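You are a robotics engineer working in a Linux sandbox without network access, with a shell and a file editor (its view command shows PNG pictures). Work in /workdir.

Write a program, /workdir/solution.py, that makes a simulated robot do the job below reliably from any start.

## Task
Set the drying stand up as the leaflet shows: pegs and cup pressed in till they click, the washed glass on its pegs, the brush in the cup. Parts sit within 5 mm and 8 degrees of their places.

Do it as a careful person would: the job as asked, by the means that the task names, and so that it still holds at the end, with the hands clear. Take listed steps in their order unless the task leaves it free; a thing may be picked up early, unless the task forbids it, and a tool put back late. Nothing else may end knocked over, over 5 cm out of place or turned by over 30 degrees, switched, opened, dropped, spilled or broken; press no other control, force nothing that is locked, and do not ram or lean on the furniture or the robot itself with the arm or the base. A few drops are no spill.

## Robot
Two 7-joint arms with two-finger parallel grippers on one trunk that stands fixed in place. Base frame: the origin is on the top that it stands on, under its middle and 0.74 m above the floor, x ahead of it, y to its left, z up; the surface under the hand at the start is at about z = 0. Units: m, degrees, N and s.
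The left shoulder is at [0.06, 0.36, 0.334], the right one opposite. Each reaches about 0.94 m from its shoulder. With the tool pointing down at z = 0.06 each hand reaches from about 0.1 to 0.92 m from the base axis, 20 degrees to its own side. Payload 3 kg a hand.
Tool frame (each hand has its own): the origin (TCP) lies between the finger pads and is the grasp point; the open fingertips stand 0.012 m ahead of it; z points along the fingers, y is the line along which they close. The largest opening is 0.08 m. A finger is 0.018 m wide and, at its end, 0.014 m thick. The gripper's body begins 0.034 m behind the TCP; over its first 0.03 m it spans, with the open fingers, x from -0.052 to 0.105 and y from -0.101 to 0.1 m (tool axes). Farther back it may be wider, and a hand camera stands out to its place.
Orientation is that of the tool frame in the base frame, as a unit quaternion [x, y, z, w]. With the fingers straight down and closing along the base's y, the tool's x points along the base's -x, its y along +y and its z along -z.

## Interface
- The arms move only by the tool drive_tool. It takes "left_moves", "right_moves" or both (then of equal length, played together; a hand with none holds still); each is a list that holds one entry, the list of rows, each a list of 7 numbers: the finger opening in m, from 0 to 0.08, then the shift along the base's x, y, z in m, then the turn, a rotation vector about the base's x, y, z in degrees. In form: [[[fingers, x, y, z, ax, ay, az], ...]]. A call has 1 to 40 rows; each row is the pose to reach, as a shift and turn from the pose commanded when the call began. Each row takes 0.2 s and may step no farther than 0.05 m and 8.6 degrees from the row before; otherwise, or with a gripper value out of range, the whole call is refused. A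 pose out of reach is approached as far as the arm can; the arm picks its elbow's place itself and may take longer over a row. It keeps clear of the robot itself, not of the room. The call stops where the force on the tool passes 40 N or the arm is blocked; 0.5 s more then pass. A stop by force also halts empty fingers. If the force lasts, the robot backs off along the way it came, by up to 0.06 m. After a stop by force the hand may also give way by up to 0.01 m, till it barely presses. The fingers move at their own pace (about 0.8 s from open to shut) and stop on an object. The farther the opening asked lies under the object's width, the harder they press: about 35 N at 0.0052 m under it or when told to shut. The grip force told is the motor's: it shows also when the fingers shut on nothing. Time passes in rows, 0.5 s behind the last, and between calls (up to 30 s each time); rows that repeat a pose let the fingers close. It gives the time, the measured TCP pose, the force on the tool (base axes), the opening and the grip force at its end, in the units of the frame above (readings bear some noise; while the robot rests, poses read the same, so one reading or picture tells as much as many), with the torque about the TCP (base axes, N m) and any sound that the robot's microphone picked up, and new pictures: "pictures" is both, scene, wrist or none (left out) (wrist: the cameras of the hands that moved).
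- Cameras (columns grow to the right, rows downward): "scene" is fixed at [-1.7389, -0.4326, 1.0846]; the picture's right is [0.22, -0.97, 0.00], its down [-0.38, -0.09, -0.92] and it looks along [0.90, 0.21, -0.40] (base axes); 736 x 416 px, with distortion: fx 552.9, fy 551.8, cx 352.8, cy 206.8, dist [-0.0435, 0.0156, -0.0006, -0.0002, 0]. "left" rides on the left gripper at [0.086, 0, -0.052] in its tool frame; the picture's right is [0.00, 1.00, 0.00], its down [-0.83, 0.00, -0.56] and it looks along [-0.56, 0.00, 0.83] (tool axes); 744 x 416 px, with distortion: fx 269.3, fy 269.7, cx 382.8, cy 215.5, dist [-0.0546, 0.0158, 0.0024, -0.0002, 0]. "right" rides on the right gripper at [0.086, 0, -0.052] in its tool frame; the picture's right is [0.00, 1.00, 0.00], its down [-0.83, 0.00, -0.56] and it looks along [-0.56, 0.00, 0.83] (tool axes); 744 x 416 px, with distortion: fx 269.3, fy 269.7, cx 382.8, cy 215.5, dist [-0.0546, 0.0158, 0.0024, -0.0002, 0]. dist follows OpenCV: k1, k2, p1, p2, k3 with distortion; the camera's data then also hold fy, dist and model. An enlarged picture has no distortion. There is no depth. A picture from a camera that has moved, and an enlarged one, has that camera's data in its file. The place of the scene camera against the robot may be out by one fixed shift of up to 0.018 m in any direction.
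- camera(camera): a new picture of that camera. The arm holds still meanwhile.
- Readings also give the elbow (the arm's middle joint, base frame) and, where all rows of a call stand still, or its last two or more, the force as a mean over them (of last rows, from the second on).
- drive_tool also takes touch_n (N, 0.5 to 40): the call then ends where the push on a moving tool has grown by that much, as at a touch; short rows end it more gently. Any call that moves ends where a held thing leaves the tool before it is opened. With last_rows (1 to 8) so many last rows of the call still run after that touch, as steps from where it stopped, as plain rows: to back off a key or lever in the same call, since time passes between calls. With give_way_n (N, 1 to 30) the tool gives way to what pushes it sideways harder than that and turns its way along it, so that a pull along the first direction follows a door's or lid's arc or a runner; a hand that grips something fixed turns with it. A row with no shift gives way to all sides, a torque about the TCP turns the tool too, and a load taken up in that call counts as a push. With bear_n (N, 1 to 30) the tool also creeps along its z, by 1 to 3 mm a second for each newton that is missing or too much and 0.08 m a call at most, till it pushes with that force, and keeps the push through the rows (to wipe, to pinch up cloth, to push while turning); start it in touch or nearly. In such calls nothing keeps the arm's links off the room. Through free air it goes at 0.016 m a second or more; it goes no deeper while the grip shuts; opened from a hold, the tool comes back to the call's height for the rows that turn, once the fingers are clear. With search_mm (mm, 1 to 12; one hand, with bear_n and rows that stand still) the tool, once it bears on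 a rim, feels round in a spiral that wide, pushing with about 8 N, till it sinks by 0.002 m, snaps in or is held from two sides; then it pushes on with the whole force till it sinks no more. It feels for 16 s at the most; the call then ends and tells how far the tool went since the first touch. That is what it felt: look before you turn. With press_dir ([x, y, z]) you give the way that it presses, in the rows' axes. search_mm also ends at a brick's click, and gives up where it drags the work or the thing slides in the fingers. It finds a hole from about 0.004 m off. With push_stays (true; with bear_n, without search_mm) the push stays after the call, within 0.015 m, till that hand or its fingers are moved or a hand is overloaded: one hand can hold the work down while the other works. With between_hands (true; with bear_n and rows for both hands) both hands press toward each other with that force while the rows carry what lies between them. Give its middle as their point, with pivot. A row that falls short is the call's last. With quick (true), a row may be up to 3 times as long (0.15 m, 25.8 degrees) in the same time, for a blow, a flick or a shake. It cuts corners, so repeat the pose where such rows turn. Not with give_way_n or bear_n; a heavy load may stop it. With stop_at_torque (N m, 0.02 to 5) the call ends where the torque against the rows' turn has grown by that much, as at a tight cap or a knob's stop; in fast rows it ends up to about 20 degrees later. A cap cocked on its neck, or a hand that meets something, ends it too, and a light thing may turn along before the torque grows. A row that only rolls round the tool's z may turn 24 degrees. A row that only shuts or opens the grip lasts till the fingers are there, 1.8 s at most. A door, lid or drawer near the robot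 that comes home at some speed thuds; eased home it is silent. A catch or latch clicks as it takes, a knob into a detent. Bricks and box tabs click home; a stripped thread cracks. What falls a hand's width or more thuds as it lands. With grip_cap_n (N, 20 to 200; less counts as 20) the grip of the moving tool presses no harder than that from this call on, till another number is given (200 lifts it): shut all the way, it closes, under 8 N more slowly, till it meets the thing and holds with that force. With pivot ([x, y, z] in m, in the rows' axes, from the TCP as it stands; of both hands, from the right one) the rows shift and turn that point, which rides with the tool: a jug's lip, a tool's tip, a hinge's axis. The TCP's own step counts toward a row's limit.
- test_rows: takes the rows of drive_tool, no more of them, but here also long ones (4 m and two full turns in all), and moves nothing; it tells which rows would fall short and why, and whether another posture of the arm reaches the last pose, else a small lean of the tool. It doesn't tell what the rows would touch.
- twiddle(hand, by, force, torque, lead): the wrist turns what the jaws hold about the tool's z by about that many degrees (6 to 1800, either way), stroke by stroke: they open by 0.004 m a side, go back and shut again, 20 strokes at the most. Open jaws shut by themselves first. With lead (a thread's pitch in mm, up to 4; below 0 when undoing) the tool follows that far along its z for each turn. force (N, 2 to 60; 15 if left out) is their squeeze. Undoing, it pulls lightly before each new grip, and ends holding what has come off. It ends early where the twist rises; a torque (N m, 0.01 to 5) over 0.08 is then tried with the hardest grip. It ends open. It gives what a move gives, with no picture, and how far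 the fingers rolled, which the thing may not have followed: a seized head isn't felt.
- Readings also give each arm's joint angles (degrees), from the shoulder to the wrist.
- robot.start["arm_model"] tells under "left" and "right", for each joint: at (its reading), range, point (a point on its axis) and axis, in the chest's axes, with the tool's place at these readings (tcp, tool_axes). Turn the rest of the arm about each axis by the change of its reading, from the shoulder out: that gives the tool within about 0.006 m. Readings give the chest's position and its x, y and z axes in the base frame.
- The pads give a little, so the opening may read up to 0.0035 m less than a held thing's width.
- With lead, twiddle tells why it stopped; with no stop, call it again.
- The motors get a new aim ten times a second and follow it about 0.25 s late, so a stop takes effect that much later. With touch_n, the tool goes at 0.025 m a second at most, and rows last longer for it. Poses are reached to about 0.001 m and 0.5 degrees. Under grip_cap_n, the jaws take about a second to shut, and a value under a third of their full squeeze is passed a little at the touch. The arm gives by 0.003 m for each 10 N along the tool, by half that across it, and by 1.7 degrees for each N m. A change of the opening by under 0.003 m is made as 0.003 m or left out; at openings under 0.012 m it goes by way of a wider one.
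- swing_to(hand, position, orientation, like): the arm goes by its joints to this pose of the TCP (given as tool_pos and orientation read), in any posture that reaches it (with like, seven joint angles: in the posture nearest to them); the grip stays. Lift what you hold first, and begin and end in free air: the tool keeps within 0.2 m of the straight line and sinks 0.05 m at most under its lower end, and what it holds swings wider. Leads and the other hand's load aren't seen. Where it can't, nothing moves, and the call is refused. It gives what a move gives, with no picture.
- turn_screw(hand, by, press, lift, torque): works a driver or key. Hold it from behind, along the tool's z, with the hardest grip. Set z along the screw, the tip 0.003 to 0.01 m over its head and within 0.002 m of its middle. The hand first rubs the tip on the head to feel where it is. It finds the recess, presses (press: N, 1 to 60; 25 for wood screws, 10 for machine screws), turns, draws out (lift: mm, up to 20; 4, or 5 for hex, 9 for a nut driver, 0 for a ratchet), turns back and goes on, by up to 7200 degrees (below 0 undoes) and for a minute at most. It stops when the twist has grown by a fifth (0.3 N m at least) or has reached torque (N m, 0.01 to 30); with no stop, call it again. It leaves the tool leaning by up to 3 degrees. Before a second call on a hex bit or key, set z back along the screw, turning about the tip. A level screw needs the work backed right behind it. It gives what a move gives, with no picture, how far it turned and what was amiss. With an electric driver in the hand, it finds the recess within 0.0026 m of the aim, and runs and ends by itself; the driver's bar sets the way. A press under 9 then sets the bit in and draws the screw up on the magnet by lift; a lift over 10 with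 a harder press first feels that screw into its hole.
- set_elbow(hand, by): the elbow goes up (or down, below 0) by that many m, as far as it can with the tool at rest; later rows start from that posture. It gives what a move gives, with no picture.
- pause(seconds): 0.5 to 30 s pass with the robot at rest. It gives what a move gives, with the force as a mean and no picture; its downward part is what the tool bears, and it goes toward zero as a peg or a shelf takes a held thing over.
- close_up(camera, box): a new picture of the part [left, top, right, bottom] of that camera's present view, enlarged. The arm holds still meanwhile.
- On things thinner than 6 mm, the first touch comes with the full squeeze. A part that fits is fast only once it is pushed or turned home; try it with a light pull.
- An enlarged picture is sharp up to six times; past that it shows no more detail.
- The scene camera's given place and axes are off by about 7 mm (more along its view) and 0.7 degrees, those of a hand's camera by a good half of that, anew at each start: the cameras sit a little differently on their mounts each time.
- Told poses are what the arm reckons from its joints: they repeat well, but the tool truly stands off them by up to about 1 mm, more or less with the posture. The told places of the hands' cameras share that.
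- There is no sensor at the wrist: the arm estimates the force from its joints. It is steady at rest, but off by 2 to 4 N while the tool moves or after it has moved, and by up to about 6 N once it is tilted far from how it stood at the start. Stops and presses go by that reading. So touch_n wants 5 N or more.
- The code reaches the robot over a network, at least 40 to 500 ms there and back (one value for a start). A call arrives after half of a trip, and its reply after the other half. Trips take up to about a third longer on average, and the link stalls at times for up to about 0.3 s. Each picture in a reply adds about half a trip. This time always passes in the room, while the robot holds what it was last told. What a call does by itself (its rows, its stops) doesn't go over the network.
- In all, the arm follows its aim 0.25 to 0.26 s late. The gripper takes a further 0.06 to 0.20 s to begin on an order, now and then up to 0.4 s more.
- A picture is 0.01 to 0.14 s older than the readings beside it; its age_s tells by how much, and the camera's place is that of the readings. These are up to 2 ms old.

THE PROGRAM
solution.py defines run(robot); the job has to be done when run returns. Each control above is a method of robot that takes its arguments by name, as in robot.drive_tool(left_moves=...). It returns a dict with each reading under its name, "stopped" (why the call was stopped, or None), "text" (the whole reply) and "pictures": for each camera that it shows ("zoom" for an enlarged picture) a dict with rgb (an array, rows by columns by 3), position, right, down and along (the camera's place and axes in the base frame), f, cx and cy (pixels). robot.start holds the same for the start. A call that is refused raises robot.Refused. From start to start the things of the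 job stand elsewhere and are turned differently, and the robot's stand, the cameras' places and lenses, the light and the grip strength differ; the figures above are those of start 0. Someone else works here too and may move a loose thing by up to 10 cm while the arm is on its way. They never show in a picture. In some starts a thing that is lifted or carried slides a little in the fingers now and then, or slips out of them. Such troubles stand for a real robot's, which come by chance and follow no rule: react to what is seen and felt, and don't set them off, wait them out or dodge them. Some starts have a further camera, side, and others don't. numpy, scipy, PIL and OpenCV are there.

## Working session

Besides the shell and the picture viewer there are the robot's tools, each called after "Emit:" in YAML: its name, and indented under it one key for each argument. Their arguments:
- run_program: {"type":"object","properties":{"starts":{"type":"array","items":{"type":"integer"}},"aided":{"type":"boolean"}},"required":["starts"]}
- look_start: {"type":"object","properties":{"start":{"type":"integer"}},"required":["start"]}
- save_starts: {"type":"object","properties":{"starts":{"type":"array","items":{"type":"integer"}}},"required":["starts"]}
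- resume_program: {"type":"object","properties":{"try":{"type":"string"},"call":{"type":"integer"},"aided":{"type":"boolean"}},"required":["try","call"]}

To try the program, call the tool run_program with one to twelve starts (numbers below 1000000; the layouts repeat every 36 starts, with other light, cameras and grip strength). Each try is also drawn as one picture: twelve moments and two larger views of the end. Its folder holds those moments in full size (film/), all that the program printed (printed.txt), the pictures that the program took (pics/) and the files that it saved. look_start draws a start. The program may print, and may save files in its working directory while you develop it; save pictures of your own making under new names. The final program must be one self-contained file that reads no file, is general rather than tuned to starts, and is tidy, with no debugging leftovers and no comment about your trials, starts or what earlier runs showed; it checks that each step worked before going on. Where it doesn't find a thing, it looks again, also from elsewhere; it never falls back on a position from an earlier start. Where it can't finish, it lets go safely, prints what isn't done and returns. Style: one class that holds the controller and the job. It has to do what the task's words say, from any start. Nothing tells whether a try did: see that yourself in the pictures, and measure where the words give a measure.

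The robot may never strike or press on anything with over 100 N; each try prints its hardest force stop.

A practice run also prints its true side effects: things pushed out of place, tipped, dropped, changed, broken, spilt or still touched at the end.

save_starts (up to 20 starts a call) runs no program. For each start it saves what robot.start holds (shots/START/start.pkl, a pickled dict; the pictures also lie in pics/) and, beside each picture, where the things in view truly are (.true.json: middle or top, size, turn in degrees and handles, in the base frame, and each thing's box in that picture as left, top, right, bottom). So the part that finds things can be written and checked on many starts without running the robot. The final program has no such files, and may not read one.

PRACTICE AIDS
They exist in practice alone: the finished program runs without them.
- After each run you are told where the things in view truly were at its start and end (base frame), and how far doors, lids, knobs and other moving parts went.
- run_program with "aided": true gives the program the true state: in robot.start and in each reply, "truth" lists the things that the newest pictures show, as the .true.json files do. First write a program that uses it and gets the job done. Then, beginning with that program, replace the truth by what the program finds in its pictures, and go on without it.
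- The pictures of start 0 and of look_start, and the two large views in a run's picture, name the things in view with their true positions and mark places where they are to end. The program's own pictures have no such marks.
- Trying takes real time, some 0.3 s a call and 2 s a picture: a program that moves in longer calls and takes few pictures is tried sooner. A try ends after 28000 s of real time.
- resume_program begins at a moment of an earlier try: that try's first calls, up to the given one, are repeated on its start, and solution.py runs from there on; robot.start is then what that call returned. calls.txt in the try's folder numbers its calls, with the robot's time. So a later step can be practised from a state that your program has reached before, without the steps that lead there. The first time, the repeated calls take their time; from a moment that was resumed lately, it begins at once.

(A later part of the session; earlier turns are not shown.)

View /workdir/tmp/v.png

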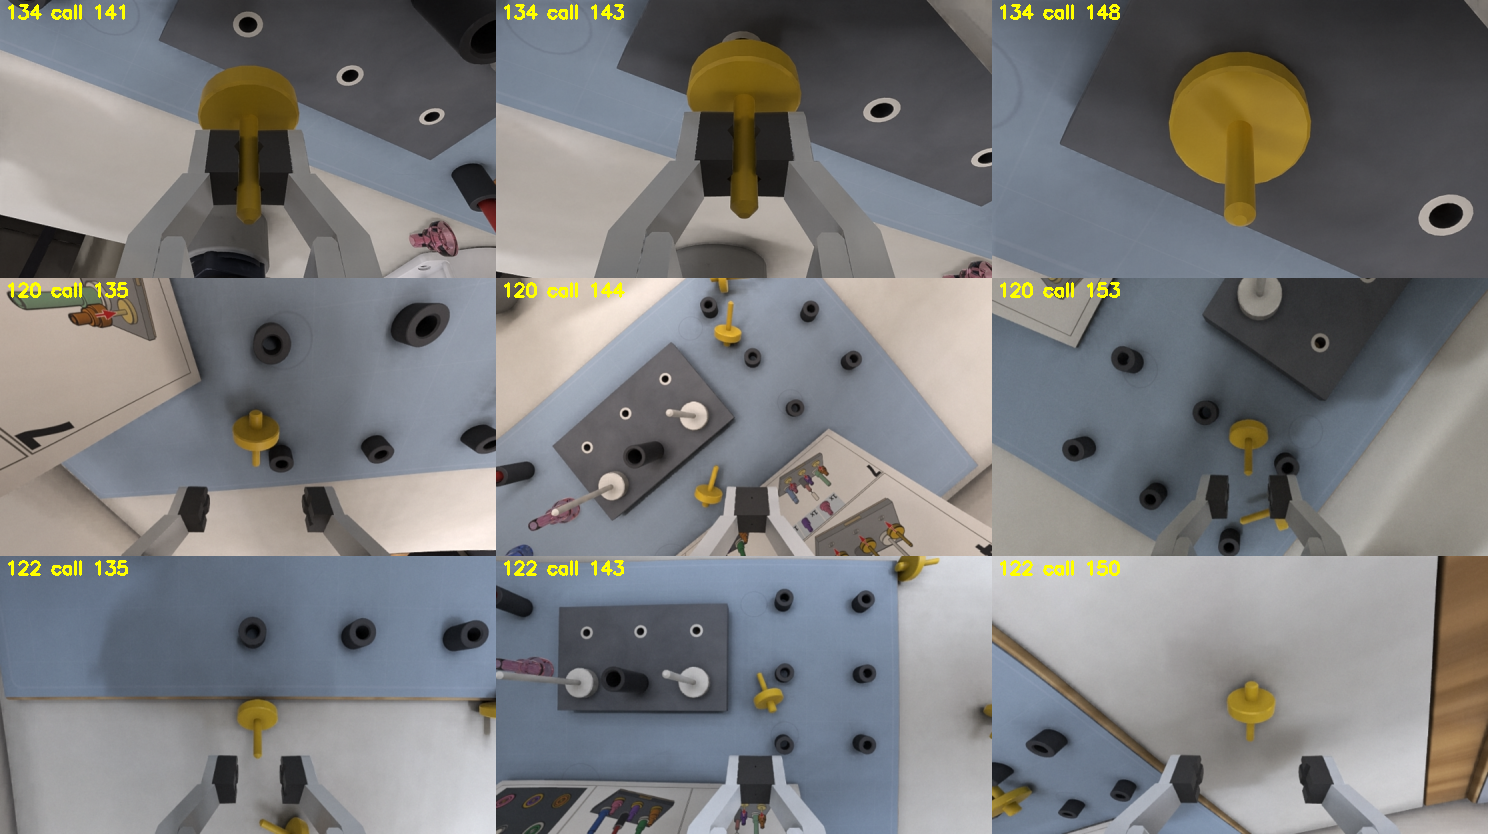

